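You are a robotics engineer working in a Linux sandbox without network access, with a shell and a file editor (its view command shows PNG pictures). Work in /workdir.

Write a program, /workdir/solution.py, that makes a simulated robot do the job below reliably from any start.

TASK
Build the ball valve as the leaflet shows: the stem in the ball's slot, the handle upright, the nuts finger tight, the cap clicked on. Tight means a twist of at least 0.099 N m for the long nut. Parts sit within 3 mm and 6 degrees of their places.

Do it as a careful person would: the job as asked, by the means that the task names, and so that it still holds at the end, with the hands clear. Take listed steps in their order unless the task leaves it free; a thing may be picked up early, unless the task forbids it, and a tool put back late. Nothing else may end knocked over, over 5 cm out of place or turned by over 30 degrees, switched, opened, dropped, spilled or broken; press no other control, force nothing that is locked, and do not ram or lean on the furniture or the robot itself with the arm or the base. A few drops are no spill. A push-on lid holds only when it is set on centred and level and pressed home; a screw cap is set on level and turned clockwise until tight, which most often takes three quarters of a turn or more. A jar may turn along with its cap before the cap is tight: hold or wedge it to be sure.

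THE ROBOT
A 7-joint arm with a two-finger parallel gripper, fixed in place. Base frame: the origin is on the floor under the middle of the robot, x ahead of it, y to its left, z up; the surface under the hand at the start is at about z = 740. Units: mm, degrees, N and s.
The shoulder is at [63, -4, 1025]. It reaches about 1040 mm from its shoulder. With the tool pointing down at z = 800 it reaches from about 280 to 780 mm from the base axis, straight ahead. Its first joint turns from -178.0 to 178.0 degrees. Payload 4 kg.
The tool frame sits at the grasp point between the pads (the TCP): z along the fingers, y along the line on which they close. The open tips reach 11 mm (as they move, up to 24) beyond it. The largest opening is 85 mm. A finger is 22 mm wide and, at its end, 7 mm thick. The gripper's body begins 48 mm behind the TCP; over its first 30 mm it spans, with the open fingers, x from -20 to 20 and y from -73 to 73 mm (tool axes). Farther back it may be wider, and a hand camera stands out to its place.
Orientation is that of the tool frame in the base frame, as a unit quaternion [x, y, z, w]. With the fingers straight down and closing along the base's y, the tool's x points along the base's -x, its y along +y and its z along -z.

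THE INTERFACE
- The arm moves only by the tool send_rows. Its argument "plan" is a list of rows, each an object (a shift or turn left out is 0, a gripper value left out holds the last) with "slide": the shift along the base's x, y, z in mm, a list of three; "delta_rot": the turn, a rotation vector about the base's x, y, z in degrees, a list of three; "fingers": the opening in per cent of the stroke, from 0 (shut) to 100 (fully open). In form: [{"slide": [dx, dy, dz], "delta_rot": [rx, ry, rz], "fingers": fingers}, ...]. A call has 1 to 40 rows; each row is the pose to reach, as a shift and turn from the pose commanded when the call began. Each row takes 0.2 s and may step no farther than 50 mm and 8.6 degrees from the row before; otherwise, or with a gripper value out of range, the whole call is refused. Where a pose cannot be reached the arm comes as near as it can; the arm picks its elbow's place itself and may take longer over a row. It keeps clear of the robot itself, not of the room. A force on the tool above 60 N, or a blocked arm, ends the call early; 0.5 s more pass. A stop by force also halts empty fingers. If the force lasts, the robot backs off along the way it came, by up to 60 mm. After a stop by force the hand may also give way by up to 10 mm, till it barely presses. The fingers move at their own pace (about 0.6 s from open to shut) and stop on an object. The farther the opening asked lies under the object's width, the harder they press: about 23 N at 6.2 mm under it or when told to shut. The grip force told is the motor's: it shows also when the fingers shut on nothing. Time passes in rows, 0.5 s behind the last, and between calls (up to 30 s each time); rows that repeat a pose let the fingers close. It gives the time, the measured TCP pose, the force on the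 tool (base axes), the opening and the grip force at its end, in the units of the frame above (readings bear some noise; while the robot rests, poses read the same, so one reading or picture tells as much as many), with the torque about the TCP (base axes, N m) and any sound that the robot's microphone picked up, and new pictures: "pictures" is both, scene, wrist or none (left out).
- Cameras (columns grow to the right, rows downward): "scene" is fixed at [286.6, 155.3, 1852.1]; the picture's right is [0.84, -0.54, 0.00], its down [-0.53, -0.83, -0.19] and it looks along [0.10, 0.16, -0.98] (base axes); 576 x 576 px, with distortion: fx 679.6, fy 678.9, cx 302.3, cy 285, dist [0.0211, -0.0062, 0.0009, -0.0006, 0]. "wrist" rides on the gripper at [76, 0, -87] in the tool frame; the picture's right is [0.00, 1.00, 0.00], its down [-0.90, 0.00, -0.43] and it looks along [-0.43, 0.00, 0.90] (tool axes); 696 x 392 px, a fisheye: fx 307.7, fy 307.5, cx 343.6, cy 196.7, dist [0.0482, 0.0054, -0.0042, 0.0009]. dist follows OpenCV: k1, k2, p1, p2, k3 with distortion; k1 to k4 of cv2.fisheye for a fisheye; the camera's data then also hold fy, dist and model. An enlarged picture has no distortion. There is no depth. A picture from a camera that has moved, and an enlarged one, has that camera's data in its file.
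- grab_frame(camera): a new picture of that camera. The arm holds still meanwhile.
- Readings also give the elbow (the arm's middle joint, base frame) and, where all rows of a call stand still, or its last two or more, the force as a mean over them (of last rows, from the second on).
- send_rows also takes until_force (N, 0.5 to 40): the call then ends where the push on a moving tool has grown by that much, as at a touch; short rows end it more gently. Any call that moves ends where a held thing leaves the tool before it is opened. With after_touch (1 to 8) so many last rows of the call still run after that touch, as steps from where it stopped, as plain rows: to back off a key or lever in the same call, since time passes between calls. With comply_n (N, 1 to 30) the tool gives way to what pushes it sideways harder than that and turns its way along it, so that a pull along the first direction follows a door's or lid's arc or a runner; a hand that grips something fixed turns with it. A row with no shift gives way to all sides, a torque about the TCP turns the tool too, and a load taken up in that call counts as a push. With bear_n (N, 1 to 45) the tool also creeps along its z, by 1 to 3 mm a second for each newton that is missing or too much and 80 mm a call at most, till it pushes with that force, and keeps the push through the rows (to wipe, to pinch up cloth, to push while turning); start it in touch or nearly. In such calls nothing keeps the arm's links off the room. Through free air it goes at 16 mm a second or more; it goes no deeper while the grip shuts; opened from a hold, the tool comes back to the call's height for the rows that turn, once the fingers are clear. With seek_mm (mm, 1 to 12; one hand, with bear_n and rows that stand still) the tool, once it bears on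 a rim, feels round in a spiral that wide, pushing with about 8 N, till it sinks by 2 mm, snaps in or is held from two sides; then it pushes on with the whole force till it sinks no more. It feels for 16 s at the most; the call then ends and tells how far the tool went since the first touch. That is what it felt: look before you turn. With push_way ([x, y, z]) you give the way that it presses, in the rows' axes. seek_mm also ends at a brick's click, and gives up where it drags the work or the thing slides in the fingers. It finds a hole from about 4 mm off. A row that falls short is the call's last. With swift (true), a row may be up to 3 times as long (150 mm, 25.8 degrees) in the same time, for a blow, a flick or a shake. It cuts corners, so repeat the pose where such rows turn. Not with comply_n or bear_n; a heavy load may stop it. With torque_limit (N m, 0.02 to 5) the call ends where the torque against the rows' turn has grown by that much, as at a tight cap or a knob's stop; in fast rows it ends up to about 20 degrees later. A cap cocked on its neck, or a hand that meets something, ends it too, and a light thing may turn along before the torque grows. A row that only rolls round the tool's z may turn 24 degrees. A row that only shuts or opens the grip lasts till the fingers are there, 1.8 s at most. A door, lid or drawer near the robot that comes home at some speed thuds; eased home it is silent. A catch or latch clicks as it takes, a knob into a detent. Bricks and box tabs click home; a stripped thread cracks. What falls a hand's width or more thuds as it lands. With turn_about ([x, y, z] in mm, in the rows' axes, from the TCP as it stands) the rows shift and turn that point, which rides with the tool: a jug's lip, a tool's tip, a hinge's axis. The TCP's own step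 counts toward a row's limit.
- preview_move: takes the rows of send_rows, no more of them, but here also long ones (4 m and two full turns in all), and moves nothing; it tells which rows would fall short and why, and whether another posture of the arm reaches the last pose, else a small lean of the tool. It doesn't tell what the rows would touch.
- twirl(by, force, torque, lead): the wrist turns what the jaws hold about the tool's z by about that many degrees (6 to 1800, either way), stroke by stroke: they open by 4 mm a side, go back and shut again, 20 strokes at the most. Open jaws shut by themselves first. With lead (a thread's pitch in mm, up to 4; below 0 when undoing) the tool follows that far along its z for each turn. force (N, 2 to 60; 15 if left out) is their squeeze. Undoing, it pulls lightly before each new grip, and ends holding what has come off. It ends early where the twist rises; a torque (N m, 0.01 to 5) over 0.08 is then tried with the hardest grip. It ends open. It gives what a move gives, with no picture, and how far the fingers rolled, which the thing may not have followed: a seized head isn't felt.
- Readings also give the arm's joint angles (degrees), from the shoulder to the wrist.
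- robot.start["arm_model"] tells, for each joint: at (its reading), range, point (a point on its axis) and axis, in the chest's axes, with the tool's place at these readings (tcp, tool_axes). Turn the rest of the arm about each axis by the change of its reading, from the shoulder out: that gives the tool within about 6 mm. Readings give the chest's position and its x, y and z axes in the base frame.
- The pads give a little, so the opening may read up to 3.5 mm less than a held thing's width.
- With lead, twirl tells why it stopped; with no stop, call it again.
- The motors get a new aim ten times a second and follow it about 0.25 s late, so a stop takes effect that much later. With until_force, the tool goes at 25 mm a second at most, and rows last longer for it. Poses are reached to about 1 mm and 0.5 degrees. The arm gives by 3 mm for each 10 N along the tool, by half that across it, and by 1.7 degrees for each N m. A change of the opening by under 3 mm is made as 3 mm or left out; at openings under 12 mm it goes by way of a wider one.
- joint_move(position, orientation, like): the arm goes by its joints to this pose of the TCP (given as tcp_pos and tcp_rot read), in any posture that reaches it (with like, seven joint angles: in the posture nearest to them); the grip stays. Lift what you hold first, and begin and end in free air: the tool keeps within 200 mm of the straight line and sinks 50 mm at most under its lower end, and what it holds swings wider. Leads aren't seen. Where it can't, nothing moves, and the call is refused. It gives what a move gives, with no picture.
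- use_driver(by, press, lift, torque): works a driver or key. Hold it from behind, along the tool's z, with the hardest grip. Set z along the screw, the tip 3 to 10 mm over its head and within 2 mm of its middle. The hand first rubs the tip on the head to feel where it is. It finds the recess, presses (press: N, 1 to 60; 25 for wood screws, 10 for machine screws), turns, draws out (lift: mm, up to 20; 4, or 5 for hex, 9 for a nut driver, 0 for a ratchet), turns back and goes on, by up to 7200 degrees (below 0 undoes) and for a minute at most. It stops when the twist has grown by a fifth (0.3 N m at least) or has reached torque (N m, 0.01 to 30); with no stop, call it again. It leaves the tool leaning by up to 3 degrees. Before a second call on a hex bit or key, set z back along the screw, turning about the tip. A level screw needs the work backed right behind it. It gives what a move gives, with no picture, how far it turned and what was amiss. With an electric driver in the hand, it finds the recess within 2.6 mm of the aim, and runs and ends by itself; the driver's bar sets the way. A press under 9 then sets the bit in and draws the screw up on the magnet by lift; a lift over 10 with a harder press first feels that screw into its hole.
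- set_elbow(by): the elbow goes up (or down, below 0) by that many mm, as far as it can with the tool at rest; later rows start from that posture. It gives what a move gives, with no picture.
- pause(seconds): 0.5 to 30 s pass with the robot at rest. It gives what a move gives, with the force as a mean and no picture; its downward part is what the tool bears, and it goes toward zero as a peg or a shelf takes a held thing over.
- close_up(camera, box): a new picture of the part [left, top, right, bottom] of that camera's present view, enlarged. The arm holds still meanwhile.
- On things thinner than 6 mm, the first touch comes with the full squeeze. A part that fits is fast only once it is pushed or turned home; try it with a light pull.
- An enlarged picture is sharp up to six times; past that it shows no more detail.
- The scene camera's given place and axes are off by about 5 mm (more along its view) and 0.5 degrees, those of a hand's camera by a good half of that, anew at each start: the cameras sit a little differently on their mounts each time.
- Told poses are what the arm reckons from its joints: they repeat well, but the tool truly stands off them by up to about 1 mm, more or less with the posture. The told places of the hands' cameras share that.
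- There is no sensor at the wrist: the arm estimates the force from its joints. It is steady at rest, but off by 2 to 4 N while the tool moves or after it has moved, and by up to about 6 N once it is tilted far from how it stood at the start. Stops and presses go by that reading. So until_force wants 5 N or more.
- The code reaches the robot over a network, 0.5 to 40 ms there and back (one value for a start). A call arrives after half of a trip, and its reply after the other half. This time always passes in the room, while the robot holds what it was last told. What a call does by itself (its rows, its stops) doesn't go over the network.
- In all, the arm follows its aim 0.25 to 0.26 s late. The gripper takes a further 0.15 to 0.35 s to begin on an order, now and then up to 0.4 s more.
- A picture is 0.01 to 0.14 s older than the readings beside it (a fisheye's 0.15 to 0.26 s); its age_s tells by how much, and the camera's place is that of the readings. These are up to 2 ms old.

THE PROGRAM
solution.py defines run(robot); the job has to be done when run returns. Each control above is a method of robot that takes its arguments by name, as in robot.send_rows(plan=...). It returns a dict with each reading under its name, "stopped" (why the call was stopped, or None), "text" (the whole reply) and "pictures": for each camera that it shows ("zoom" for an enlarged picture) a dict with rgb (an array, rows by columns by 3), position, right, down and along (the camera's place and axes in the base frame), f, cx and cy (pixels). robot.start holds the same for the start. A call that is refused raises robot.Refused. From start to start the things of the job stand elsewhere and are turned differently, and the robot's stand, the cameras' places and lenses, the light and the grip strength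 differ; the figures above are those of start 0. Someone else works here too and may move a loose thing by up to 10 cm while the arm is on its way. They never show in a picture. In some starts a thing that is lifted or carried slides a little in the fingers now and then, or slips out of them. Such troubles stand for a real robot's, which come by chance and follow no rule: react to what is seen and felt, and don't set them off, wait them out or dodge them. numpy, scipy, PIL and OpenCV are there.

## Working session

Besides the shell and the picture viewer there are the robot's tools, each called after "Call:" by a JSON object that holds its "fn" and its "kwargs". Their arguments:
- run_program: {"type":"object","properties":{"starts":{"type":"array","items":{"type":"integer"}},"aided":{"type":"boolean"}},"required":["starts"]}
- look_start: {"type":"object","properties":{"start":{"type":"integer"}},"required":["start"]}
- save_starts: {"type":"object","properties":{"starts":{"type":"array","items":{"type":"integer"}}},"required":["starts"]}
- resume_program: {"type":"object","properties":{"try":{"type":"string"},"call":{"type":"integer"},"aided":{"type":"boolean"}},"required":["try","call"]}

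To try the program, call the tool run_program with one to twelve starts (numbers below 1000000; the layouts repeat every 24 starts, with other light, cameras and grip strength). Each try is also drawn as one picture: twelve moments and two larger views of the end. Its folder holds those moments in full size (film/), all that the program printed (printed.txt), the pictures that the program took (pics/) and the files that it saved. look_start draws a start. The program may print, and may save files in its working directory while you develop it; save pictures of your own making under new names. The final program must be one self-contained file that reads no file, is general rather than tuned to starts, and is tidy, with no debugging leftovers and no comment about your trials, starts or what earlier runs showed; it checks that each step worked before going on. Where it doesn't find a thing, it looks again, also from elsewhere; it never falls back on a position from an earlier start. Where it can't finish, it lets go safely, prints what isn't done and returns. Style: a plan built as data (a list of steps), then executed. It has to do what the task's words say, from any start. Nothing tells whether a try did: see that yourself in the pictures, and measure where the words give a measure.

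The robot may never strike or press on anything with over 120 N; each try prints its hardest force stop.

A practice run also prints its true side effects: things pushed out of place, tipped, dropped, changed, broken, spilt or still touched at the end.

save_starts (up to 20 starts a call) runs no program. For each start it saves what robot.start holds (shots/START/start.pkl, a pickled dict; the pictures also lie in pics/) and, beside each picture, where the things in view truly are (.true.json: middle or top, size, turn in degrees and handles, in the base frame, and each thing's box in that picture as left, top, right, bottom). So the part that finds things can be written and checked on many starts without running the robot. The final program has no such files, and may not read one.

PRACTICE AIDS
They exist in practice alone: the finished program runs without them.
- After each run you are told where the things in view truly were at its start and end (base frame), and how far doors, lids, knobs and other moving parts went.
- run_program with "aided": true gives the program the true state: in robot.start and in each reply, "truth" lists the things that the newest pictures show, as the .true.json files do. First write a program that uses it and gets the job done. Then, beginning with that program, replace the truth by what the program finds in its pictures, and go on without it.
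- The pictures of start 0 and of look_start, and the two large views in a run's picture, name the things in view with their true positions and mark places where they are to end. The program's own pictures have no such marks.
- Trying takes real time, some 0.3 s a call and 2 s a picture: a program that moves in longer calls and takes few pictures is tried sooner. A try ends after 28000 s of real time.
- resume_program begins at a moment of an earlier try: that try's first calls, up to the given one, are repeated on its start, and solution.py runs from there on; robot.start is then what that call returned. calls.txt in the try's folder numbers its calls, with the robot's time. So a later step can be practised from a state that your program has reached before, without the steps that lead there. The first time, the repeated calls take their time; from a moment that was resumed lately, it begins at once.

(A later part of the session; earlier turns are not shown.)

```bash
cd /workdir; cat lg.sh; grep -n "== 12" runs/041_start84/log.txt | head -2; awk '/== 12 washer 4/,0' runs/041_start84/log.txt | cut -c1-230 | head -120
```

```text
#!/bin/bash
# lg.sh run start from-regex nlines
awk "/$3/{f=1} f" /workdir/runs/$1_start$2/log.txt | sed -E 's/stops so far: [0-9]+, the hardest at [0-9]+ N( \/ )?//; s/ +/ /g; s/; the commanded pose is now the measured one//; s/[0-9]+cpu//' | grep -vE '! [a-z_]+ J $' | cut -c1-${5:-210} | head -${4:-25}
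405:[1147 2273s] == 12 washer 4
[1147 2273s] == 12 washer 4
[1150 2279s]  spot washer [0.78] 0cpu s188
[1154 2287s]  measure washer 0.61 [57.2 31.8 10.6  0.   0.  90. ] fits [0.73, 0.47, 0.47, 0.72, 0.71, 0.48, 0.7, 0.62] true-est [0.12 1.47 0.5 ] tilt 180 yaw -115 1cpu s189
[1154 2287s]  plan_fit None 7cpu
[1154 2287s]  plan_aside w17.4 s1.1 o22.4 pick yaw 130 tilt 10 roll -50 -> [160.  55.  15.] yaw 150 tilt 10 roll -21 23cpu
[1161 2327s]    ! send_rows stopped in row 3: the held thing left the tool; the commanded pose is now the measured one J 
[1168 2334s] pick SETBACK the fingers did not get hold of the washer [0.75] s190
[1168 2334s] SETBACK the fingers did not get hold of the washer
[1168 2334s] == retry 12 washer 4
[1172 2343s]  spot washer [0.79] 0cpu s191
[1175 2351s]  measure washer 0.67 [57.2 32.4 10.6  0.   0.  87.1] fits [0.76, 0.49, 0.49, 0.49, 0.72, 0.48, 0.73, 0.67] true-est [0.12 0.93 0.5 ] tilt 180 yaw -115 1cpu s192
[1175 2351s]  plan_fit None 6cpu
[1175 2351s]  plan_aside w17.4 s1.1 o24.4 pick yaw -43 tilt -20 roll 140 -> [160.  55.  15.] yaw 90 tilt -20 roll -96 23cpu
[1186 2399s] pick SETBACK the fingers did not get hold of the washer [0.72] s193
[1186 2399s] SETBACK the fingers did not get hold of the washer
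[1186 2399s] == retry 12 washer 4
[1189 2401s]  spot washer [0.77] 0cpu s194
[1193 2410s]  measure washer 0.66 [56.9 32.4 10.6  0.   0.  87.1] fits [0.77, 0.49, 0.49, 0.47, 0.74, 0.47, 0.73, 0.67] true-est [0.41 0.87 0.5 ] tilt 180 yaw -115 1cpu s195
[1193 2410s]  plan_fit None 7cpu
[1193 2410s]  plan_aside w17.4 s1.1 o24.4 pick yaw 137 tilt 20 roll -40 -> [160.  55.  15.] yaw -180 tilt 20 roll 5 23cpu
[1203 2453s] pick SETBACK the fingers did not get hold of the washer [0.71] s196
[1203 2453s] SETBACK the fingers did not get hold of the washer
[1203 2453s] == retry 12 washer 4
[1207 2461s]  spot washer [0.79] 0cpu s197
[1210 2469s]  measure washer 0.65 [56.8 32.1 10.6  0.   0.  91.9] fits [0.76, 0.48, 0.48, 0.48, 0.73, 0.47, 0.73, 0.66] true-est [0.46 0.23 0.5 ] tilt 180 yaw -114 1cpu s198
[1210 2469s]  plan_fit None 7cpu
[1210 2469s]  plan_aside w17.4 s1.1 o22.4 pick yaw -38 tilt -10 roll 141 -> [160.  55.  15.] yaw 120 tilt -10 roll -59 22cpu
[1225 2520s] pick SETBACK the fingers did not get hold of the washer [0.77] s199
[1225 2520s] SETBACK the fingers did not get hold of the washer
[1225 2520s] == retry 12 washer 4
[1228 2524s]  spot washer [0.77] 0cpu s200
[1231 2531s]  measure washer 0.6 [56.5 32.2 10.6  0.   0.  88.2] fits [0.76, 0.49, 0.48, 0.48, 0.74, 0.47, 0.73, 0.61] true-est [0.83 0.15 0.5 ] tilt 180 yaw -115 1cpu s201
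[1231 2531s]  plan_fit None 7cpu
[1231 2531s]  plan_aside w17.4 s1.1 o22.4 pick yaw 148 tilt 20 roll -30 -> [160.  55.  15.] yaw -180 tilt 20 roll 5 23cpu
[1245 2577s] pick SETBACK the fingers did not get hold of the washer [0.68] s202
[1245 2577s] SETBACK the fingers did not get hold of the washer
[1245 2577s] == retry 12 washer 4
[1248 2584s]  spot washer [0.79] 0cpu s203
[1251 2591s]  measure washer 0.73 [56.5 32.3 11.9  0.   0.  90.8] fits [0.76, 0.49, 0.48, 0.48, 0.74, 0.74, 0.75, 0.74] true-est [ 0.79  0.05 -0.81] tilt 180 yaw -115 1cpu s204
[1251 2591s]  plan_fit None 7cpu
[1251 2591s]  plan_aside w17.4 s1.1 o22.4 pick yaw -39 tilt -10 roll 140 -> [160.  55.  15.] yaw 120 tilt -10 roll -59 22cpu
[1262 2638s] pick SETBACK the fingers did not get hold of the washer [0.78] s205
[1262 2638s] SETBACK the fingers did not get hold of the washer
[1262 2638s] == retry 12 washer 4
[1265 2641s]  spot washer [0.79] 0cpu s206
[1270 2651s]  measure washer 0.77 [57.3 31.8 12.2  0.   0.  89.9] fits [0.78, 0.48, 0.48, 0.76, 0.77, 0.75, 0.76, 0.78] true-est [ 1.    0.56 -1.13] tilt 180 yaw -115 1cpu s207
[1270 2651s]  plan_fit None 7cpu
[1270 2651s]  plan_aside w17.4 s1.1 o22.4 pick yaw 140 tilt 10 roll -41 -> [160.  55.  15.] yaw 150 tilt 10 roll -21 24cpu
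[1284 2699s] pick SETBACK the fingers did not get hold of the washer [0.76] s208
[1284 2699s] SETBACK the fingers did not get hold of the washer
[1284 2699s] == retry 12 washer 4
[1288 2708s]  spot washer [0.77] 0cpu s209
[1293 2718s]  measure washer 0.64 [57.5 31.1 10.6  0.   0.  89.7] fits [0.74, 0.49, 0.49, 0.72, 0.72, 0.49, 0.72, 0.64] true-est [0.77 0.21 0.5 ] tilt 180 yaw -115 1cpu s210
[1293 2718s]  plan_fit None 8cpu
[1293 2718s]  plan_aside w17.4 s1.1 o22.4 pick yaw -50 tilt -20 roll 134 -> [160.  55.  15.] yaw 90 tilt -20 roll -96 25cpu
[1305 2767s] pick SETBACK the fingers did not get hold of the washer [0.71] s211
[1305 2767s] SETBACK the fingers did not get hold of the washer
[1305 2767s] == retry 12 washer 4
[1308 2770s]  spot washer [0.78] 0cpu s212
[1313 2780s]  measure washer 0.63 [56.9 31.2 10.6  0.   0.  89.7] fits [0.72, 0.48, 0.48, 0.69, 0.71, 0.48, 0.69, 0.63] true-est [1.39 0.11 0.5 ] tilt 180 yaw -115 1cpu s213
[1313 2780s]  plan_fit None 8cpu
[1313 2780s]  plan_aside w17.4 s1.1 o22.4 pick yaw -40 tilt -10 roll 139 -> [160.  55.  15.] yaw 120 tilt -10 roll -59 26cpu
[1325 2830s] pick SETBACK the fingers did not get hold of the washer [0.76] s214
[1325 2830s] SETBACK the fingers did not get hold of the washer
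[1325 2830s] == retry 12 washer 4
[1328 2834s]  spot washer [0.78] 0cpu s215
[1333 2844s]  measure washer 0.63 [56.6 30.2 10.6  0.   0.  90.9] fits [0.76, 0.49, 0.49, 0.75, 0.75, 0.48, 0.74, 0.64] true-est [1.73 1.14 0.5 ] tilt 180 yaw -115 1cpu s216
[1333 2844s]  plan_fit None 8cpu
[1333 2844s]  plan_aside w17.4 s1.1 o22.4 pick yaw 131 tilt 20 roll -45 -> [160.  55.  15.] yaw -180 tilt 20 roll 5 26cpu
[1343 2885s] pick SETBACK the fingers did not get hold of the washer [0.71] s217
[1343 2885s] SETBACK the fingers did not get hold of the washer
[1343 2885s] GIVE UP
[1344 2885s]   FINAL body seal [ 0.4  1.2 39.1] yaw 24 tilt 0 [778.0, 781.0]
[1344 2885s]   FINAL body seal [ 0.4  1.2 86.1] yaw -47 tilt 0 [825.0, 828.0]
[1344 2885s]   FINAL ball seat [ 0.4  1.2 46.1] yaw 158 tilt 0 [780.0, 791.0]
[1344 2885s]   FINAL ball seat [ 0.4  1.2 80.1] yaw 69 tilt 180 [815.0, 826.0]
[1344 2885s]   FINAL slotted ball [ 0.4  1.2 63.1] yaw 0 tilt 0 [787.0, 819.0]
[1344 2885s]   FINAL centre body [ 0.4 -2.8 64.1] yaw 0 tilt 0 [781.0, 827.0]
[1344 2885s]   FINAL upper valve end [ 0.4  0.2 96.1] yaw 90 tilt 0 [822.0, 851.0]
[1344 2885s]   FINAL stud washer [29.4 29.3 98.1] yaw 144 tilt 0 [837.0, 839.0]
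[1344 2885s]   FINAL stud washer [-28.5 -28.8  98.2] yaw -15 tilt 0 [837.0, 839.0]
[1344 2885s]   FINAL stud washer [-27.6  29.2  98.2] yaw 135 tilt 0 [837.0, 839.0]
[1344 2885s]   FINAL valve stem [  0.4 -42.8  62.1] yaw 0 tilt 90 [796.0, 808.0]
[1344 2885s] END real 3897 cpu 1523
```

```bash
cd /workdir; for s in 74 78 80 83 84 85 86; do echo "--- $s"; awk '/== 9 washer 1/{f=1} /== 13 nut/{f=0} f' runs/041_start$s/log.txt | grep -E "measure washer|plan_fit w|plan_aside|plan_shove| pick |SETBACK the|FUZZ|LOST" | grep -v "pick SETBACK" | sed -E 's/fits \[[^]]*\]//; s/ +/ /g; s/[0-9]+cpu//; s/-> .*//; s/carry.*//; s/\[[0-9]+ [0-9]+s\]//; s/tilt [0-9]+ yaw -?[0-9]+ s[0-9]+//' | awk '/measure/{printf "\n%s", $0; next} {printf " |%s", $0}' | sed 's/measure washer//; s/the fingers did not get hold of the washer/MISS/; s/SETBACK//' | cut -c1-200 | head -24; echo; done
```

```text
--- 74

  0.67 [167.3 23.9 7. 0.1 0. 43.8] true-est [-0.27 0.54 -1.32] tilt 0 yaw -11  s055 | plan_aside w17.4 s1.1 o27.4 pick yaw 54 tilt 0 roll -113  |  MISS
  0.68 [159.3 65.2 15. 0.1 0. 60.4] true-est [ 0.67 0.24 -1.26] tilt 0 yaw 0  s058 | plan_fit w17.4 s5 o27.4 pick yaw -180 tilt 0 roll 12  | pick g17.7 0.74 moved [ 0.6 -0.3 -0. -0. -0. 0. ] op 16.4 
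  0.71 [223.1 62.5 7. 0.1 0. 43.7] true-est [-0.24 0.92 -1.32] tilt 0 yaw -12  s063 | plan_aside w17.4 s1.1 o27.4 pick yaw 94 tilt 0 roll -68  | pick g2.0 0.75 moved [-0.6 0. 0. -0. 0. 0. ] op 17.6 
  0.67 [209.9 66.6 15. 0.1 0. 29.4] true-est [-0.48 0.36 -1.3 ] tilt 0 yaw 64  s066 | plan_fit w17.4 s5 o27.4 pick yaw 179 tilt 0 roll 15  | pick g18.6 0.76 moved [ 0.1 -0. -0. -0. -0. 0. ] op 18.0 
  0.66 [275.5 54.9 7. 0.1 0. 44.1] true-est [-0.26 0.05 -1.37] tilt 0 yaw -1  s071 | plan_aside w17.4 s1.1 o27.4 pick yaw -96 tilt 0 roll 106  |  MISS
  0.72 [166.9 22.9 7. 0.1 0. 45. ] true-est [ 0.11 0.16 -1.32] tilt 0 yaw -8  s074 | plan_aside w17.4 s1.1 o27.4 pick yaw -125 tilt 0 roll 68  |  MISS
  0.66 [275.5 56.6 7. 0.1 0. 43.7] true-est [-0.3 -0.18 -1.37] tilt 0 yaw -6  s077 | plan_aside w17.4 s1.1 o27.4 pick yaw 94 tilt 0 roll -64  |  MISS
  0.62 [167.7 22.3 7. 0.1 0. 44.1] true-est [-0.62 0.72 -1.32] tilt 0 yaw -5  s080 | plan_aside w17.4 s1.1 o27.4 pick yaw 94 tilt 0 roll -73  | pick g7.9 0.77 moved [-0.4 0.1 0. -0. 0. 0. ] op 17.6 
  0.63 [162.1 55.4 15. 0.1 0. 56.9] true-est [ 0.72 0.18 -1.27] tilt 0 yaw -15  s083 | plan_fit w17.4 s5 o24.4 pick yaw 177 tilt 0 roll 9  | pick g18.2 0.76 moved [ 0.5 -0.5 -0. -0. 0. 0. ] op 17.6 
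  0.74 [275. 56.7 7. 0.1 0. 44.2] true-est [-0.49 0.4 -1.37] tilt 0 yaw 4  s088 | plan_aside w17.4 s1.1 o27.4 pick yaw -96 tilt 0 roll 106  | pick g3.6 0.77 moved [ 0.2 0.4 0. -0. -0. 0. ] op 17.6 
  0.69 [259.8 55.1 15. 0.1 0. 56.3] true-est [ 0.52 0.59 -1.36] tilt 0 yaw -105  s091 | plan_fit w17.4 s5 o27.4 pick yaw 176 tilt 0 roll 17  | pick g18.2 0.78 moved [ 0.1 -0.1 -0. -0. 0. -0. ] op 17.6

--- 78

  0.63 [159.5 65. 15. 0. 0.1 105.3] true-est [ 0.85 -0.8 0.55] tilt 0 yaw 0  s068 | plan_fit w17.4 s5 o27.4 pick yaw 175 tilt 0 roll 17  | pick g17.0 0.81 moved [-0. -0.3 0. -0. 0. -0. ] op 16.5 
  0.65 [223.6 42.7 7. 0. 0.1 91.1] true-est [ 0.75 -0.47 0.48] tilt 0 yaw -4  s073 | plan_aside w17.4 s1.1 o27.4 pick yaw 81 tilt 0 roll -70  | pick g0.8 0.77 moved [-0.1 -0.1 0. 0. 0. -0. ] op 16.8 
  0.66 [210.3 56.3 15. 0. 0.1 83.8] true-est [ 0.99 -1.07 0.49] tilt 0 yaw 60  s076 | plan_fit w17.4 s5 o27.4 pick yaw -176 tilt 0 roll 31  | pick g17.6 0.81 moved [-0. -0.4 0. -0. -0. -0. ] op 17.7 
  0.66 [259. 47.1 12.3 33.1 -34.1 75.8] true-est [ 1.38 -0.83 1.1 ] tilt 46 yaw -4  s081 | plan_aside w17.4 s1.1 o27.4 pick yaw -9 tilt 0 roll -157  | pick g1.7 0.85 moved [ 0.4 -0.6 -0. -0. -0. -0. ]
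  0.7 [259.4 75.7 15. 0. 0.1 91.6] true-est [ 0.95 -0.41 0.43] tilt 0 yaw 62  s084 | plan_fit w17.4 s5 o27.4 pick yaw 2 tilt 0 roll -148  | pick g17.6 0.8 moved [-0.5 0.1 0. 0. 0. -0. ] op 17.7 
  0.65 [309.6 65.2 15. 0. 0.1 78.7] true-est [ 0.76 -0.89 0.38] tilt 0 yaw 0  s089 | plan_fit w17.4 s5 o27.4 pick yaw 179 tilt 0 roll 33  | pick g18.0 0.83 moved [ 0.2 -0.2 -0. -0. -0. -0. ] op 16.5 

--- 80

  0.6 [173. 27.4 7. 0. -0.1 45.2] true-est [ 0.35 -0.07 -0.07] tilt 0 yaw -8  s076 | plan_aside w17.4 s1.1 o27.4 pick yaw 175 tilt 0 roll -2  | pick g1.2 0.74 moved [ 0.1 -0.5 -0. -0. 0. 0. ] op 16.9 
  0.6 [159.8 56. 15. 0. -0.1 36.6] true-est [ 0.78 -0.33 -0.06] tilt 0 yaw -15  s079 | plan_fit w17.4 s5 o27.4 pick yaw 177 tilt 0 roll -2  | pick g16.1 0.74 moved [ 0.2 -0.6 -0. -0. 0. 0. ] op 17.6 
  0.67 [275.7 39.8 7. 0. -0.1 44.4] true-est [ 0.89 -1.16 0.09] tilt 0 yaw 5  s084 | plan_aside w17.4 s1.1 o27.4 pick yaw -116 tilt 0 roll 78  | pick g3.1 0.75 moved [ 0.3 -0.1 0. -0. -0. 0. ] op 17.6
  0.68 [260.1 56.4 15. 0. -0.1 44.7] true-est [ 0.91 -0.75 0.09] tilt 0 yaw -13  s087 | plan_fit w17.4 s5 o27.4 pick yaw -175 tilt 0 roll 16  | pick g19.1 0.72 moved [-0.1 -1.2 -0. -0. -0. -0. ] op 17
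  0.73 [210.4 65.6 14.8 2.5 -4.8 32.7] true-est [ 0.38 -0.8 0.26] tilt 0 yaw 0  s092 | plan_fit w17.4 s5 o27.4 pick yaw 173 tilt 0 roll -1  | pick g17.9 0.59 moved [-0.2 -0.8 -0. -0. 0. -0. ] op 16.9 
  0.56 [310. 65. 15. 0. -0.1 28.6] true-est [ 1.17 -0.17 0.17] tilt 0 yaw 0  s097 | plan_fit w17.4 s5 o27.4 pick yaw 179 tilt 0 roll 14  | pick g17.7 0.73 moved [ 0. -0.2 -0. -0. 0. -0. ] op 16.6 

--- 83

  0.62 [296.4 61.6 7. -0.2 0.1 44.8] true-est [-0.14 -1.71 -1.39] tilt 0 yaw 10  s056
  0.63 [239.9 17.2 7. -0.2 0.1 46.4] true-est [ 0.43 -1.71 -1.24] tilt 0 yaw -5  s058 | plan_aside w17.4 s1.1 o27.4 pick yaw 56 tilt 0 roll -105  | pick g2.8 0.79 moved [ 0.1 -0.2 0. 0. 0. -0. ] op 18
  0.62 [260.3 75.4 15. -0.2 0.1 48.2] true-est [ 0.66 -1.21 -1.42] tilt 0 yaw 14  s061 | plan_fit w17.4 s5 o27.4 pick yaw 178 tilt 0 roll 17  | pick g15.6 0.77 moved [ 0.4 0.3 -0. -0. -0. -0. ] op 17.
  0.7 [175.2 58.7 7. -0.2 0.1 44.8] true-est [-0.57 -1.42 -1.35] tilt 0 yaw -11  s066 | plan_aside w17.4 s1.1 o27.4 pick yaw -95 tilt 0 roll 97  |  MISS
  0.72 [211.7 66.1 15. -0.2 0.1 49.5] true-est [-0.32 -1.8 -1.38] tilt 0 yaw 5  s069 | plan_fit w17.4 s5 o27.4 pick yaw 180 tilt 0 roll 14  | pick g17.4 0.77 moved [-0.2 -0.3 0. -0. -0. -0. ] op 16.8 
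  0.68 [ 3.1 -148.7 1. -0.2 0.1 45.1] true-est [ 0.07 -1.64 -0.66] tilt 0 yaw 106  s074 | plan_aside w17.4 s1.1 o27.4 pick yaw -55 tilt 0 roll 120  |  MISS
  0.66 [239.6 7.1 7. -0.2 0.1 46.7] true-est [ 0.03 -0.82 -1.21] tilt 0 yaw 9  s079 | plan_aside w17.4 s1.1 o27.4 pick yaw 177 tilt 0 roll 15  | pick g0.8 0.76 moved [-0.3 0. -0. -0. 0. -0. ] op 17.6 
  0.71 [259.3 55.9 15. -0.2 0.1 47.3] true-est [ 0.25 -1.51 -1.36] tilt 0 yaw 25  s082 | plan_fit w17.4 s5 o27.4 pick yaw 177 tilt 0 roll 16  | pick g15.4 0.77 moved [-0.4 -0.1 0. -0. -0. -0. ] op 18.
  0.7 [ -0.7 -146.1 1. -0.2 0.1 45. ] true-est [ 0.34 -2.12 -0.67] tilt 0 yaw 116  s087 | plan_aside w17.4 s1.1 o27.4 pick yaw -85 tilt 0 roll 89  | pick g12.5 0.78 moved [ 0.2 -0.1 0. 0. -0. 0. ] op 
  0.72 [260.2 55.5 15. -0.2 0.1 44.9] true-est [ 0.01 -1.81 -1.36] tilt 0 yaw 126  s090 | plan_fit w17.4 s5 o27.4 pick yaw -175 tilt 0 roll 24  | pick g17.7 0.78 moved [-0.2 -0.3 0. -0. -0. 0. ] op 17
  0.76 [175. 60.1 7. -0.2 0.1 45. ] true-est [-0.4 -1.39 -1.36] tilt 0 yaw -5  s095 | plan_aside w17.4 s1.1 o27.4 pick yaw 85 tilt 0 roll -83  | pick g2.6 0.75 moved [-0.8 -0. 0. 0. 0. -0. ] op 16.4 
  0.72 [158.9 67.1 15. -0.2 0.1 55.8] true-est [ 0.15 -1.32 -1.38] tilt 0 yaw 136  s098 | plan_fit w17.4 s5 o27.4 pick yaw -174 tilt 0 roll 16  | pick g16.2 0.76 moved [ 0.1 -0. 0. -0. -0. 0. ] op 17.

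--- 84

  0.67 [214.8 15.6 7. 0. 0. 91.5] true-est [ 0.5 -0.11 -0.04] tilt 0 yaw -1  s109 | plan_aside w17.4 s1.1 o27.4 pick yaw 62 tilt 0 roll -105  |  MISS
  0.67 [157.3 50.7 15. 0. 0. 86.9] true-est [0.94 0.71 0.02] tilt 1 yaw -10  s112 | plan_fit w17.4 s5 o24.4 pick yaw 177 tilt 0 roll 3  | pick g18.9 0.78 moved [-0.1 -0.4 0. -0. -0. -0. ] op 16.3  | F
  0.38 [ 39.7 12. 106.3 -119.3 0.2 -134.6] true-est [ 19.56 22.32 -95.18] tilt 180 yaw -114  s115
  0.61 [58.5 34.3 10.6 0. 0. 89.5] true-est [0.8 0.02 0.5 ] tilt 180 yaw -114  s118
  0.74 [58.9 34.4 11.8 4.7 3.2 89.9] true-est [ 0.42 -0.06 -0.69] tilt 180 yaw -114  s120 | plan_aside w17.4 s1.1 o22.4 pick yaw 140 tilt 10 roll -41  |  MISS
  0.61 [58.6 34.1 10.6 0. 0. 89.6] true-est [0.68 0.25 0.5 ] tilt 180 yaw -114  s123 | plan_aside w17.4 s1.1 o22.4 pick yaw -40 tilt -10 roll 139  |  MISS
  0.67 [274.7 32.5 7. 0. 0. 88.3] true-est [ 0.56 0.09 -0.08] tilt 0 yaw 7  s126 | plan_aside w17.4 s1.1 o27.4 pick yaw -112 tilt 0 roll 88  | pick g3.1 0.75 moved [ 0.4 -0. -0. -0. -0. 0. ] op 18.0 
  0.64 [309.8 55.3 15. 0.1 0. 100.2] true-est [ 0.47 0.35 -0.11] tilt 0 yaw 59  s129 | plan_fit w17.4 s5 o27.4 pick yaw -180 tilt 0 roll 23  | pick g17.6 0.79 moved [-0. -0.3 0. -0. 0. 0. ] op 17.6 
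  0.69 [223.2 67.4 8.6 2.9 5.3 90.3] true-est [ 1.07 0.09 -1.66] tilt 0 yaw 1  s134 | plan_aside w17.4 s1.1 o27.4 pick yaw -90 tilt 0 roll 104  | pick g4.3 0.69 moved [-0. -0.1 0. -0. -0. 0. ] op 16.8
  0.64 [209.7 63.7 15. 0.1 0. 103.1] true-est [ 0.6 0.85 -0.02] tilt 0 yaw -90  s137 | plan_fit w17.4 s5 o27.4 pick yaw -177 tilt 0 roll 15  | pick g17.8 0.75 moved [ 0. -0.1 -0. -0. 0. 0. ] op 16.3  
  0.69 [112.6 45.3 1. 0. 0. 90. ] true-est [0.66 0.11 0.06] tilt 0 yaw -38  s140 | plan_aside w17.4 s1.1 o27.4 pick yaw -100 tilt 0 roll 81  |  MISS
  0.63 [58.5 33.3 10.6 0. 0. 89.4] true-est [0.78 0.05 0.5 ] tilt 180 yaw -115  s143 | plan_aside w17.4 s1.1 o22.4 pick yaw 149 tilt 10 roll -32  |  MISS
  0.67 [214.5 15. 7. 0. 0. 90.3] true-est [ 0.84 0.51 -0.04] tilt 0 yaw 7  s146 | plan_aside w17.4 s1.1 o27.4 pick yaw 30 tilt 0 roll -136  |  MISS
  0.72 [112.4 46.9 1. 0. 0. 90.4] true-est [0.85 0.47 0.06] tilt 0 yaw -52  s149 | plan_aside w17.4 s1.1 o27.4 pick yaw 90 tilt 0 roll -88  | pick g0.5 0.75 moved [-0.2 0.1 0. 0. 0. -0. ] op 17.2 
  0.66 [160.5 54.2 15. 0.1 0. 105.8] true-est [0.82 0.26 0.02] tilt 0 yaw -51  s152 | plan_fit w17.4 s5 o27.4 pick yaw 176 tilt 0 roll 2  | pick g17.9 0.78 moved [-0.2 -0.2 0. -0. 0. 0. ] op 16.3  |  
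  0.66 [-151.7 -75. 1. 0. 0. 92.3] true-est [1.13 0.01 0.26] tilt 0 yaw -135  s156 | plan_aside w17.4 s1.1 o27.4 pick yaw 92 tilt 0 roll -121  | pick g1.6 0.75 moved [-0.3 0.2 0. 0. 0. -0. ] op 16.8 
  0.64 [160.1 54.7 15. 0.1 0. 103.3] true-est [0.16 0.76 0.02] tilt 0 yaw -135  s159 | plan_fit w17.4 s5 o27.4 pick yaw 173 tilt 0 roll -0  | pick g18.3 0.76 moved [-0.1 0.1 0. -0. 0. 0. ] op 16.8 
  0.62 [57.8 32.6 10.6 0. 0. 90.2] true-est [0.46 0.77 0.5 ] tilt 180 yaw -114  s164 | plan_aside w17.4 s1.1 o22.4 pick yaw 140 tilt 20 roll -37  |  MISS
  0.67 [210.1 12.7 7. 0. 0. 89.2] true-est [ 0.24 0.85 -0.03] tilt 0 yaw 7  s167 | plan_aside w17.4 s1.1 o27.4 pick yaw 89 tilt 0 roll -78  |  MISS
  0.63 [58.1 32.1 10.6 0. 0. 86.9] true-est [1.17 0.18 0.5 ] tilt 180 yaw -114  s170 | plan_aside w17.4 s1.1 o22.4 pick yaw -43 tilt -10 roll 136  |  MISS
  0.67 [209.5 11.8 7. 0. 0. 86.7] true-est [ 0.77 0.69 -0.03] tilt 0 yaw -1  s173 | plan_aside w17.4 s1.1 o27.4 pick yaw -63 tilt 0 roll 130  | pick g6.6 0.76 moved [ 0.3 0.1 -0. 0. -0. 0. ] op 18.0 
  0.75 [210.2 55.4 16.5 0. 0. 81. ] true-est [ 0.13 -42.83 -9.52] tilt 0 yaw -1  s176 | plan_fit w17.4 s5 o27.4 pick yaw -179 tilt 0 roll 13  | pick g17.9 0.81 moved [ 0. 0.2 0. -0. -0. -0. ] op 16.3 
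  0.54 [ -9.5 -29.7 98.4 0. 0. 89. ] true-est [-18.17 58.87 -0.19] tilt 0 yaw 135  s179

--- 85

  0.68 [228.9 25.8 7. -0. -0.1 93.5] true-est [ 0.14 0.93 -0.03] tilt 0 yaw 9  s144 | plan_aside w17.4 s1.1 o27.4 pick yaw -87 tilt 0 roll 114  |  MISS
  0.66 [174.2 45.3 7. -0. -0.1 88.7] true-est [-0.28 1.32 -0.1 ] tilt 0 yaw -6  s147 | plan_aside w17.4 s1.1 o27.4 pick yaw -111 tilt 0 roll 83  |  MISS
  0.66 [210. 65.7 15. -0. -0.1 77.7] true-est [-0.13 0.94 -0.03] tilt 0 yaw 0  s150 | plan_fit w17.4 s5 o27.4 pick yaw -172 tilt 0 roll 25  | pick g17.3 0.76 moved [ 0.1 -0.8 -0. -0. -0. -0. ] op 16.4
  0.71 [174.3 45.2 8.3 -0.1 -0.1 178.2] true-est [-0.3 0.46 -1.4 ] tilt 0 yaw -11  s153
  0.66 [293. 38.9 7. -0. -0.1 86. ] true-est [-0.05 0.97 0.08] tilt 0 yaw -17  s155 | plan_aside w17.4 s1.1 o27.4 pick yaw -84 tilt 0 roll 122  |  MISS
  0.64 [228.2 24.5 7. -0. -0.1 90.5] true-est [-0.18 1.22 -0.03] tilt 0 yaw 3  s158 | plan_aside w17.4 s1.1 o27.4 pick yaw -120 tilt 0 roll 81  | pick g3.6 0.74 moved [ 0.5 -0.4 0. -0. -0. 0. ] op 17.
  0.69 [209. 74.8 15. -0. -0.1 100.4] true-est [-0.13 0.91 -0.02] tilt 0 yaw 35  s161 | plan_fit w17.4 s5 o27.4 pick yaw -180 tilt 0 roll 17  | pick g19.1 0.73 moved [ 0.1 -0.8 -0. -0. 0. -0. ] op 17.
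  0.61 [183. 60.4 7. -0. -0.1 90.7] true-est [-0.08 1.19 -0.07] tilt 0 yaw 23  s166
  0.61 [174.3 45. 7. -0. -0.1 89.2] true-est [-0.37 0.61 -0.1 ] tilt 0 yaw -11  s168 | plan_aside w17.4 s1.1 o27.4 pick yaw -161 tilt 10 roll 30  |  MISS
  0.73 [293.4 37.7 8.4 -0. -0.1 89.9] true-est [-0.41 1.15 -1.28] tilt 0 yaw -17  s171 | plan_aside w17.4 s1.1 o27.4 pick yaw 140 tilt 0 roll -14  |  MISS
  0.7 [173.8 45.5 7. -0. -0.1 88.8] true-est [ 0.18 1.07 -0.1 ] tilt 0 yaw -17  s174 | plan_aside w17.4 s1.1 o27.4 pick yaw 29 tilt -10 roll -141  | pick g11.8 0.77 moved [-0. 0.6 0. 0. 0. -0. ] op 16
  0.76 [260. 74.1 16.4 -0. -0.1 78.8] true-est [-0.15 0.7 -1.31] tilt 0 yaw 104  s177 | plan_fit w17.4 s5 o27.4 pick yaw 179 tilt 0 roll 20  | pick g19.1 0.8 moved [-0.3 0.1 -0. -0. -0. -0. ] op 17.6 
  0.64 [183.2 61.1 7. -0. -0.1 90. ] true-est [-0.32 0.55 -0.07] tilt 0 yaw 23  s182 | plan_aside w17.4 s1.1 o27.4 pick yaw -80 tilt 0 roll 114  |  MISS
  0.71 [294.4 36.9 7. -0. -0.1 91.6] true-est [-0.45 1. 0.08] tilt 0 yaw -18  s185 | plan_aside w17.4 s1.1 o27.4 pick yaw -58 tilt 0 roll 148  | pick g13.3 0.74 moved [ 0.2 0.5 0. 0. -0. 0. ] op 16.8 
  0.66 [309.4 54. 15. -0. -0.1 75.9] true-est [-0.45 0.93 0.11] tilt 0 yaw -44  s188 | plan_fit w17.4 s5 o27.4 pick yaw -174 tilt 0 roll 33  | pick g16.9 0.76 moved [ 0.2 -0.7 -0. -0. -0. 0. ] op 16.4
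  0.54 [-13.4 -30.4 97.6 -0. -0.1 90.1] true-est [ 0.43 0.57 -0.03] tilt 0 yaw 47  s191
  0.55 [-13.4 -30.5 97.6 -0. -0.1 88.5] true-est [ 0.35 0.6 -0.07] tilt 0 yaw 47  s193 | plan_aside w17.4 s1.1 o27.4 pick yaw -162 tilt 10 roll 9  |  MISS
  0.73 [-14.6 -27.3 98.3 -0. -0.1 89.9] true-est [-0.39 1.39 -0.69] tilt 0 yaw 43  s196 | plan_aside w17.4 s1.1 o24.4 pick yaw -80 tilt -10 roll 97  |  MISS
  0.53 [-14.1 -27.8 97.1 -0. -0.1 89.8] true-est [0.06 0.91 0.42] tilt 0 yaw 44  s199 | plan_aside None  | plan_shove (array([-29.8, -10.6, 121.9, 90. , 155.8, 0.1]), array([ 66. , -114.32, 0.01]))  |
  0.71 [-13.8 -28. 97.9 -0. -0.1 89.2] true-est [-0.2 1.15 -0.31] tilt 0 yaw 44  s201 | plan_aside w17.4 s1.1 o22.4 pick yaw 99 tilt 10 roll -84  |  MISS
  0.67 [182.5 78.7 7. -0. -0.1 91.9] true-est [ 0.4 0.94 -0.06] tilt 0 yaw -7  s204 | plan_aside w17.4 s1.1 o27.4 pick yaw 92 tilt 0 roll -74  | pick g3.0 0.74 moved [-0.3 0.1 -0. 0. 0. -0. ] op 16.4 
  0.65 [160.6 73.9 15. -0. -0.1 81.9] true-est [ 0.27 1.72 -0.09] tilt 0 yaw 0  s207 | plan_fit w17.4 s5 o27.4 pick yaw 172 tilt 0 roll 4  | pick g17.4 0.74 moved [ 0.3 -0.5 0. -0. 0. 0. ] op 16.4 
  0.66 [-12.7 -29. 98.2 -0. -0.1 90.8] true-est [-0.33 1.07 -0.68] tilt 0 yaw 44  s212 | plan_aside w17.4 s1.1 o22.4 pick yaw -149 tilt 10 roll 20  |  MISS

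--- 86

  0.67 [239.9 17. 7. 0.1 -0.1 45.3] true-est [ 0.36 -0.77 0.34] tilt 0 yaw 15  s125 | plan_aside w17.4 s1.1 o27.4 pick yaw 85 tilt 0 roll -82  |  MISS
  0.69 [196.7 28.1 7. 0. -0.1 47.4] true-est [ 1.06 -0.59 0.31] tilt 0 yaw 0  s128 | plan_aside w17.4 s1.1 o27.4 pick yaw 107 tilt 0 roll -64  |  MISS
  0.76 [295.3 44.2 8.4 0. -0.1 46.9] true-est [ 0.75 -0.42 -0.93] tilt 0 yaw 10  s131 | plan_aside w17.4 s1.1 o27.4 pick yaw 117 tilt 0 roll -46  | pick g4.4 0.8 moved [-0. -0. -0. -0. 0. -0.] op 18.0
  0.66 [310.3 56.1 15. 0. -0.1 46.3] true-est [ 0.65 -0.26 0.46] tilt 0 yaw -60  s134 | plan_fit w17.4 s5 o27.4 pick yaw -174 tilt 0 roll 24  | pick g16.4 0.7 moved [-0.1 -0.6 -0. -0. -0. 0. ] op 18.0
  0.77 [250.7 58.4 12.3 -2.5 -33.6 7.6] true-est [ 1.49 -0.5 0.09] tilt 37 yaw -3  s140 | plan_fit w17.4 s3.5 o27.4 pick yaw -92 tilt 40 roll 84  |  MISS
  0.73 [250.4 57.7 11.8 -6.3 -29.8 41. ] true-est [ 1.17 -0.54 0.6 ] tilt 35 yaw -1  s144 | plan_fit w17.4 s3.5 o27.4 pick yaw 93 tilt -40 roll -91  |  MISS
  0.64 [250.1 59.9 12.1 -12.5 -28.4 46.8] true-est [ 0.7 -0.55 0.27] tilt 34 yaw 0  s147 | plan_fit w17.4 s3.5 o27.4 pick yaw 88 tilt -40 roll -96  |  MISS
  0.66 [240.2 18. 7. 0.1 -0.1 45.2] true-est [ 0. -0.35 0.34] tilt 0 yaw 14  s150 | plan_aside w17.4 s1.1 o27.4 pick yaw 115 tilt 0 roll -52  | pick g2.7 0.75 moved [-0.6 0. -0. -0. 0. 0. ] op 17.5 
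  0.6 [311. 55.9 15. 0. -0.1 45.6] true-est [ 0.58 -0.78 0.46] tilt 0 yaw -25  s153 | plan_fit w17.4 s5 o27.4 pick yaw 176 tilt 0 roll 13  | pick g17.5 0.74 moved [ 0.1 -0.3 -0. -0. 0. -0. ] op 18.0  
  0.73 [ 2.7 -150.5 1. 0.1 -0.1 39.7] true-est [ 0.74 -0.92 -0.12] tilt 0 yaw 56  s157 | plan_aside w17.4 s1.1 o27.4 pick yaw -60 tilt 0 roll 109  | pick g4.5 0.8 moved [ 0.4 0.2 0. 0. -0. 0. ] op 18.
  0.64 [158.4 56.3 15. 0.1 -0.1 39.1] true-est [ 0.54 -1.29 0.31] tilt 0 yaw 43  s160 | plan_fit w17.4 s5 o27.4 pick yaw 179 tilt 0 roll 5  | pick g17.7 0.74 moved [-0. -0.8 -0. -0. 0. 0. ] op 16.8 
  0.77 [205. 36.7 9.2 -3.7 7.3 44.4] true-est [ 1.23 -0.69 0.1 ] tilt 11 yaw -64  s166 | plan_fit w17.4 s3.5 o27.4 pick yaw 154 tilt 0 roll -16  | pick g19.6 0.72 moved [ 0.1 0.2 0. -0. 0. 0. ] op 16.
  0.74 [251. 60.2 12.5 -1.8 -34.7 4.8] true-est [ 1.22 -0.92 -0.11] tilt 38 yaw 0  s171 | plan_fit w17.4 s3.5 o27.4 pick yaw -94 tilt 40 roll 82  |  MISS
  0.69 [246.8 55.8 7. 0.1 -0.1 44.4] true-est [ 1.23 -0.75 0.4 ] tilt 0 yaw 31  s174 | plan_aside w17.4 s1.1 o27.4 pick yaw -86 tilt 0 roll 107  | pick g4.8 0.78 moved [ 0.5 0.3 0. 0. -0. -0. ] op 18.
  0.63 [259.1 55.4 15. 0.1 -0.1 40. ] true-est [ 0.88 -1.06 0.41] tilt 0 yaw 12  s177 | plan_fit w17.4 s5 o27.4 pick yaw 180 tilt 0 roll 14  | pick g17.0 0.72 moved [-0.1 -0.8 -0. -0. -0. -0. ] op 17.
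  0.22 [ 62.8 -205.7 5.5 84.5 -80.7 60.9] true-est [-91.39 175.04 92.48] tilt 0 yaw 107  s185
  0.31 [ 58.3 -218.7 4.1 -51.5 -56.1 -74.8] true-est [-86.9 188. 93.96] tilt 0 yaw 107  s188
```

```bash
cd /workdir; for d in runs/039_* runs/040_* runs/041_*; do awk -v d=$d '/FUZZ drop/{fz=1} /LOST/{ if(!fz) print d, $0; fz=0} /SETBACK the .* (slid|does not sit in)/{ if ($0 !~ /line_up/) print d,$0}' $d/log.txt; done | sed 's/runs\///' | cut -c1-120 | head -70; awk '/== 12 washer 4/,0' runs/041_start86/log.txt | cut -c1-230 | head -14; grep -n "FUZZ" runs/041_start8[4-7]/log.txt | cut -c1-120 | head -40
```

```text
039_start76 [427 664s] SETBACK the washer has slid in the fingers
040_start62 [424 716s] SETBACK the stem has slid in the fingers
040_start62 [489 808s] SETBACK the stem has slid in the fingers
040_start62 [548 893s] SETBACK the stem has slid in the fingers
040_start62 [602 970s] SETBACK the stem has slid in the fingers
040_start62 [657 1048s] SETBACK the stem has slid in the fingers
040_start62 [716 1132s] SETBACK the stem has slid in the fingers
040_start67 [108 191s] LOST seat [-150.5   52.7   37.6]
040_start70 [442 807s] LOST stem [   0.9 -150.2   31.6]
040_start71 [640 1206s] LOST seal [-65.5 -33.8 123.6]
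041_start74 [60 117s] SETBACK the seal has slid in the fingers
041_start78 [64 126s] LOST seal [  0.5   0.1 124.1]
041_start78 [379 642s] SETBACK the seal has slid in the fingers
041_start80 [319 513s] LOST seat [-157.8  -10.    25.1]
041_start83 [268 426s] LOST seal [-250.2   80.    38.6]
041_start83 [448 720s] SETBACK the washer has slid in the fingers
041_start84 [636 1193s] LOST end [ 41.3 -77.1 136.9]
041_start84 [950 1828s] SETBACK the washer has slid in the fingers
041_start85 [85 158s] LOST seal [-172.4   40.    48.6]
041_start86 [888 1420s] SETBACK the washer has slid in the fingers
[1031 1670s] == 12 washer 4
[1055 1699s]  spot handle [0.36] 5cpu 
[1055 1699s]  spot ring [0.73] 8cpu 
[1055 1699s]  spot washer [0.53] 42cpu 
[1055 1699s]  spot nut [0.78, 0.62, 0.61, 0.59] 11cpu 
[1055 1699s]  spot cap [0.52] 18cpu 
[1055 1699s] survey 85cpu handle[271, -100] ring[209, -100] washer[41, 71] nut[376, -124] nut[396, 148] nut[60, -214] nut[398, -4] cap[309, -103] leaflet [113.7 108.8   0.    0.   -0.   -1.5]
[1058 1732s]  spot washer [] 0cpu s181
[1061 1734s]  spot washer [0.4] 4cpu s182
[1064 1741s]  spot washer [] 0cpu s183
[1064 1741s] SETBACK no washer was found
[1064 1741s] == retry 12 washer 4
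[1088 1769s]  spot handle [0.32] 5cpu 
[1088 1769s]  spot ring [0.68] 8cpu 
runs/041_start84/log.txt:67:[202 331s] FUZZ drop body 4 of 16 [-93.5 -83.7 117.5]
runs/041_start84/log.txt:143:[419 879s] FUZZ drop seat 12 of 20 [-93.   -5.5  81.2]
runs/041_start84/log.txt:177:[520 1015s] FUZZ drop seal 2 of 20 [-224.6   51.5   29.7]
runs/041_start84/log.txt:203:[606 1140s] FUZZ drop end 12 of 18 [ 20.1 -73.4 136.2]
runs/041_start84/log.txt:250:[721 1346s] FUZZ drop washer 11 of 21 [ 70.5  40.  128.6]
runs/041_start84/log.txt:299:[859 1630s] FUZZ drop washer 6 of 18 [126.6  47.6  34.2]
runs/041_start84/log.txt:386:[1095 2164s] FUZZ drop washer 22 of 26 [  2.5 -27.9 127.8]
runs/041_start85/log.txt:20:[57 114s] FUZZ drop seal 6 of 16 [-105.2   39.   108. ]
runs/041_start85/log.txt:70:[196 343s] FUZZ drop seat 6 of 17 [ 69.3 -99.8  71.2]
runs/041_start85/log.txt:160:[454 752s] FUZZ drop stem 6 of 16 [ 87.1 -98.4  47.9]
runs/041_start85/log.txt:193:[525 904s] FUZZ drop seat 23 of 39 [ 36.6  36.4 144.7]
runs/041_start85/log.txt:253:[697 1232s] FUZZ drop seal 0 of 22 [-81.2  46.4  34.5]
runs/041_start85/log.txt:284:[807 1409s] FUZZ drop end 2 of 22 [-287.2  -23.6   34.3]
runs/041_start85/log.txt:327:[921 1629s] FUZZ drop washer 1 of 24 [198.2  63.1  37. ]
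runs/041_start85/log.txt:402:[1131 2066s] FUZZ drop washer 29 of 33 [ -1.2 -27.6 127.8]
runs/041_start86/log.txt:20:[57 113s] FUZZ drop seal 1 of 16 [-163.5   55.8   35.8]
runs/041_start86/log.txt:57:[161 274s] FUZZ drop seat 8 of 16 [  8.2 -74.9 127.8]
runs/041_start86/log.txt:101:[292 463s] FUZZ drop ball 12 of 28 [-165.   -43.5   36.3]
runs/041_start86/log.txt:137:[395 623s] FUZZ drop stem 9 of 15 [ 39.1 -86.9  83.9]
runs/041_start86/log.txt:157:[455 721s] FUZZ drop seat 13 of 18 [-58.5 -14.1 127.5]
runs/041_start86/log.txt:193:[564 882s] FUZZ drop seal 3 of 14 [-118.5   41.9   65.5]
runs/041_start86/log.txt:220:[650 995s] FUZZ drop end 3 of 21 [-198.1 -119.9   34.9]
runs/041_start86/log.txt:268:[777 1235s] FUZZ drop washer 7 of 25 [190.6  46.   34.6]
runs/041_start87/log.txt:36:[104 182s] FUZZ drop seat 10 of 17 [  2.4 -72.6 127.6]
runs/041_start87/log.txt:80:[243 400s] FUZZ drop ball 17 of 40 [-169.6   46.1   46.5]
runs/041_start87/log.txt:104:[309 501s] FUZZ drop body 15 of 26 [-47.7 -39.9 143.5]
```

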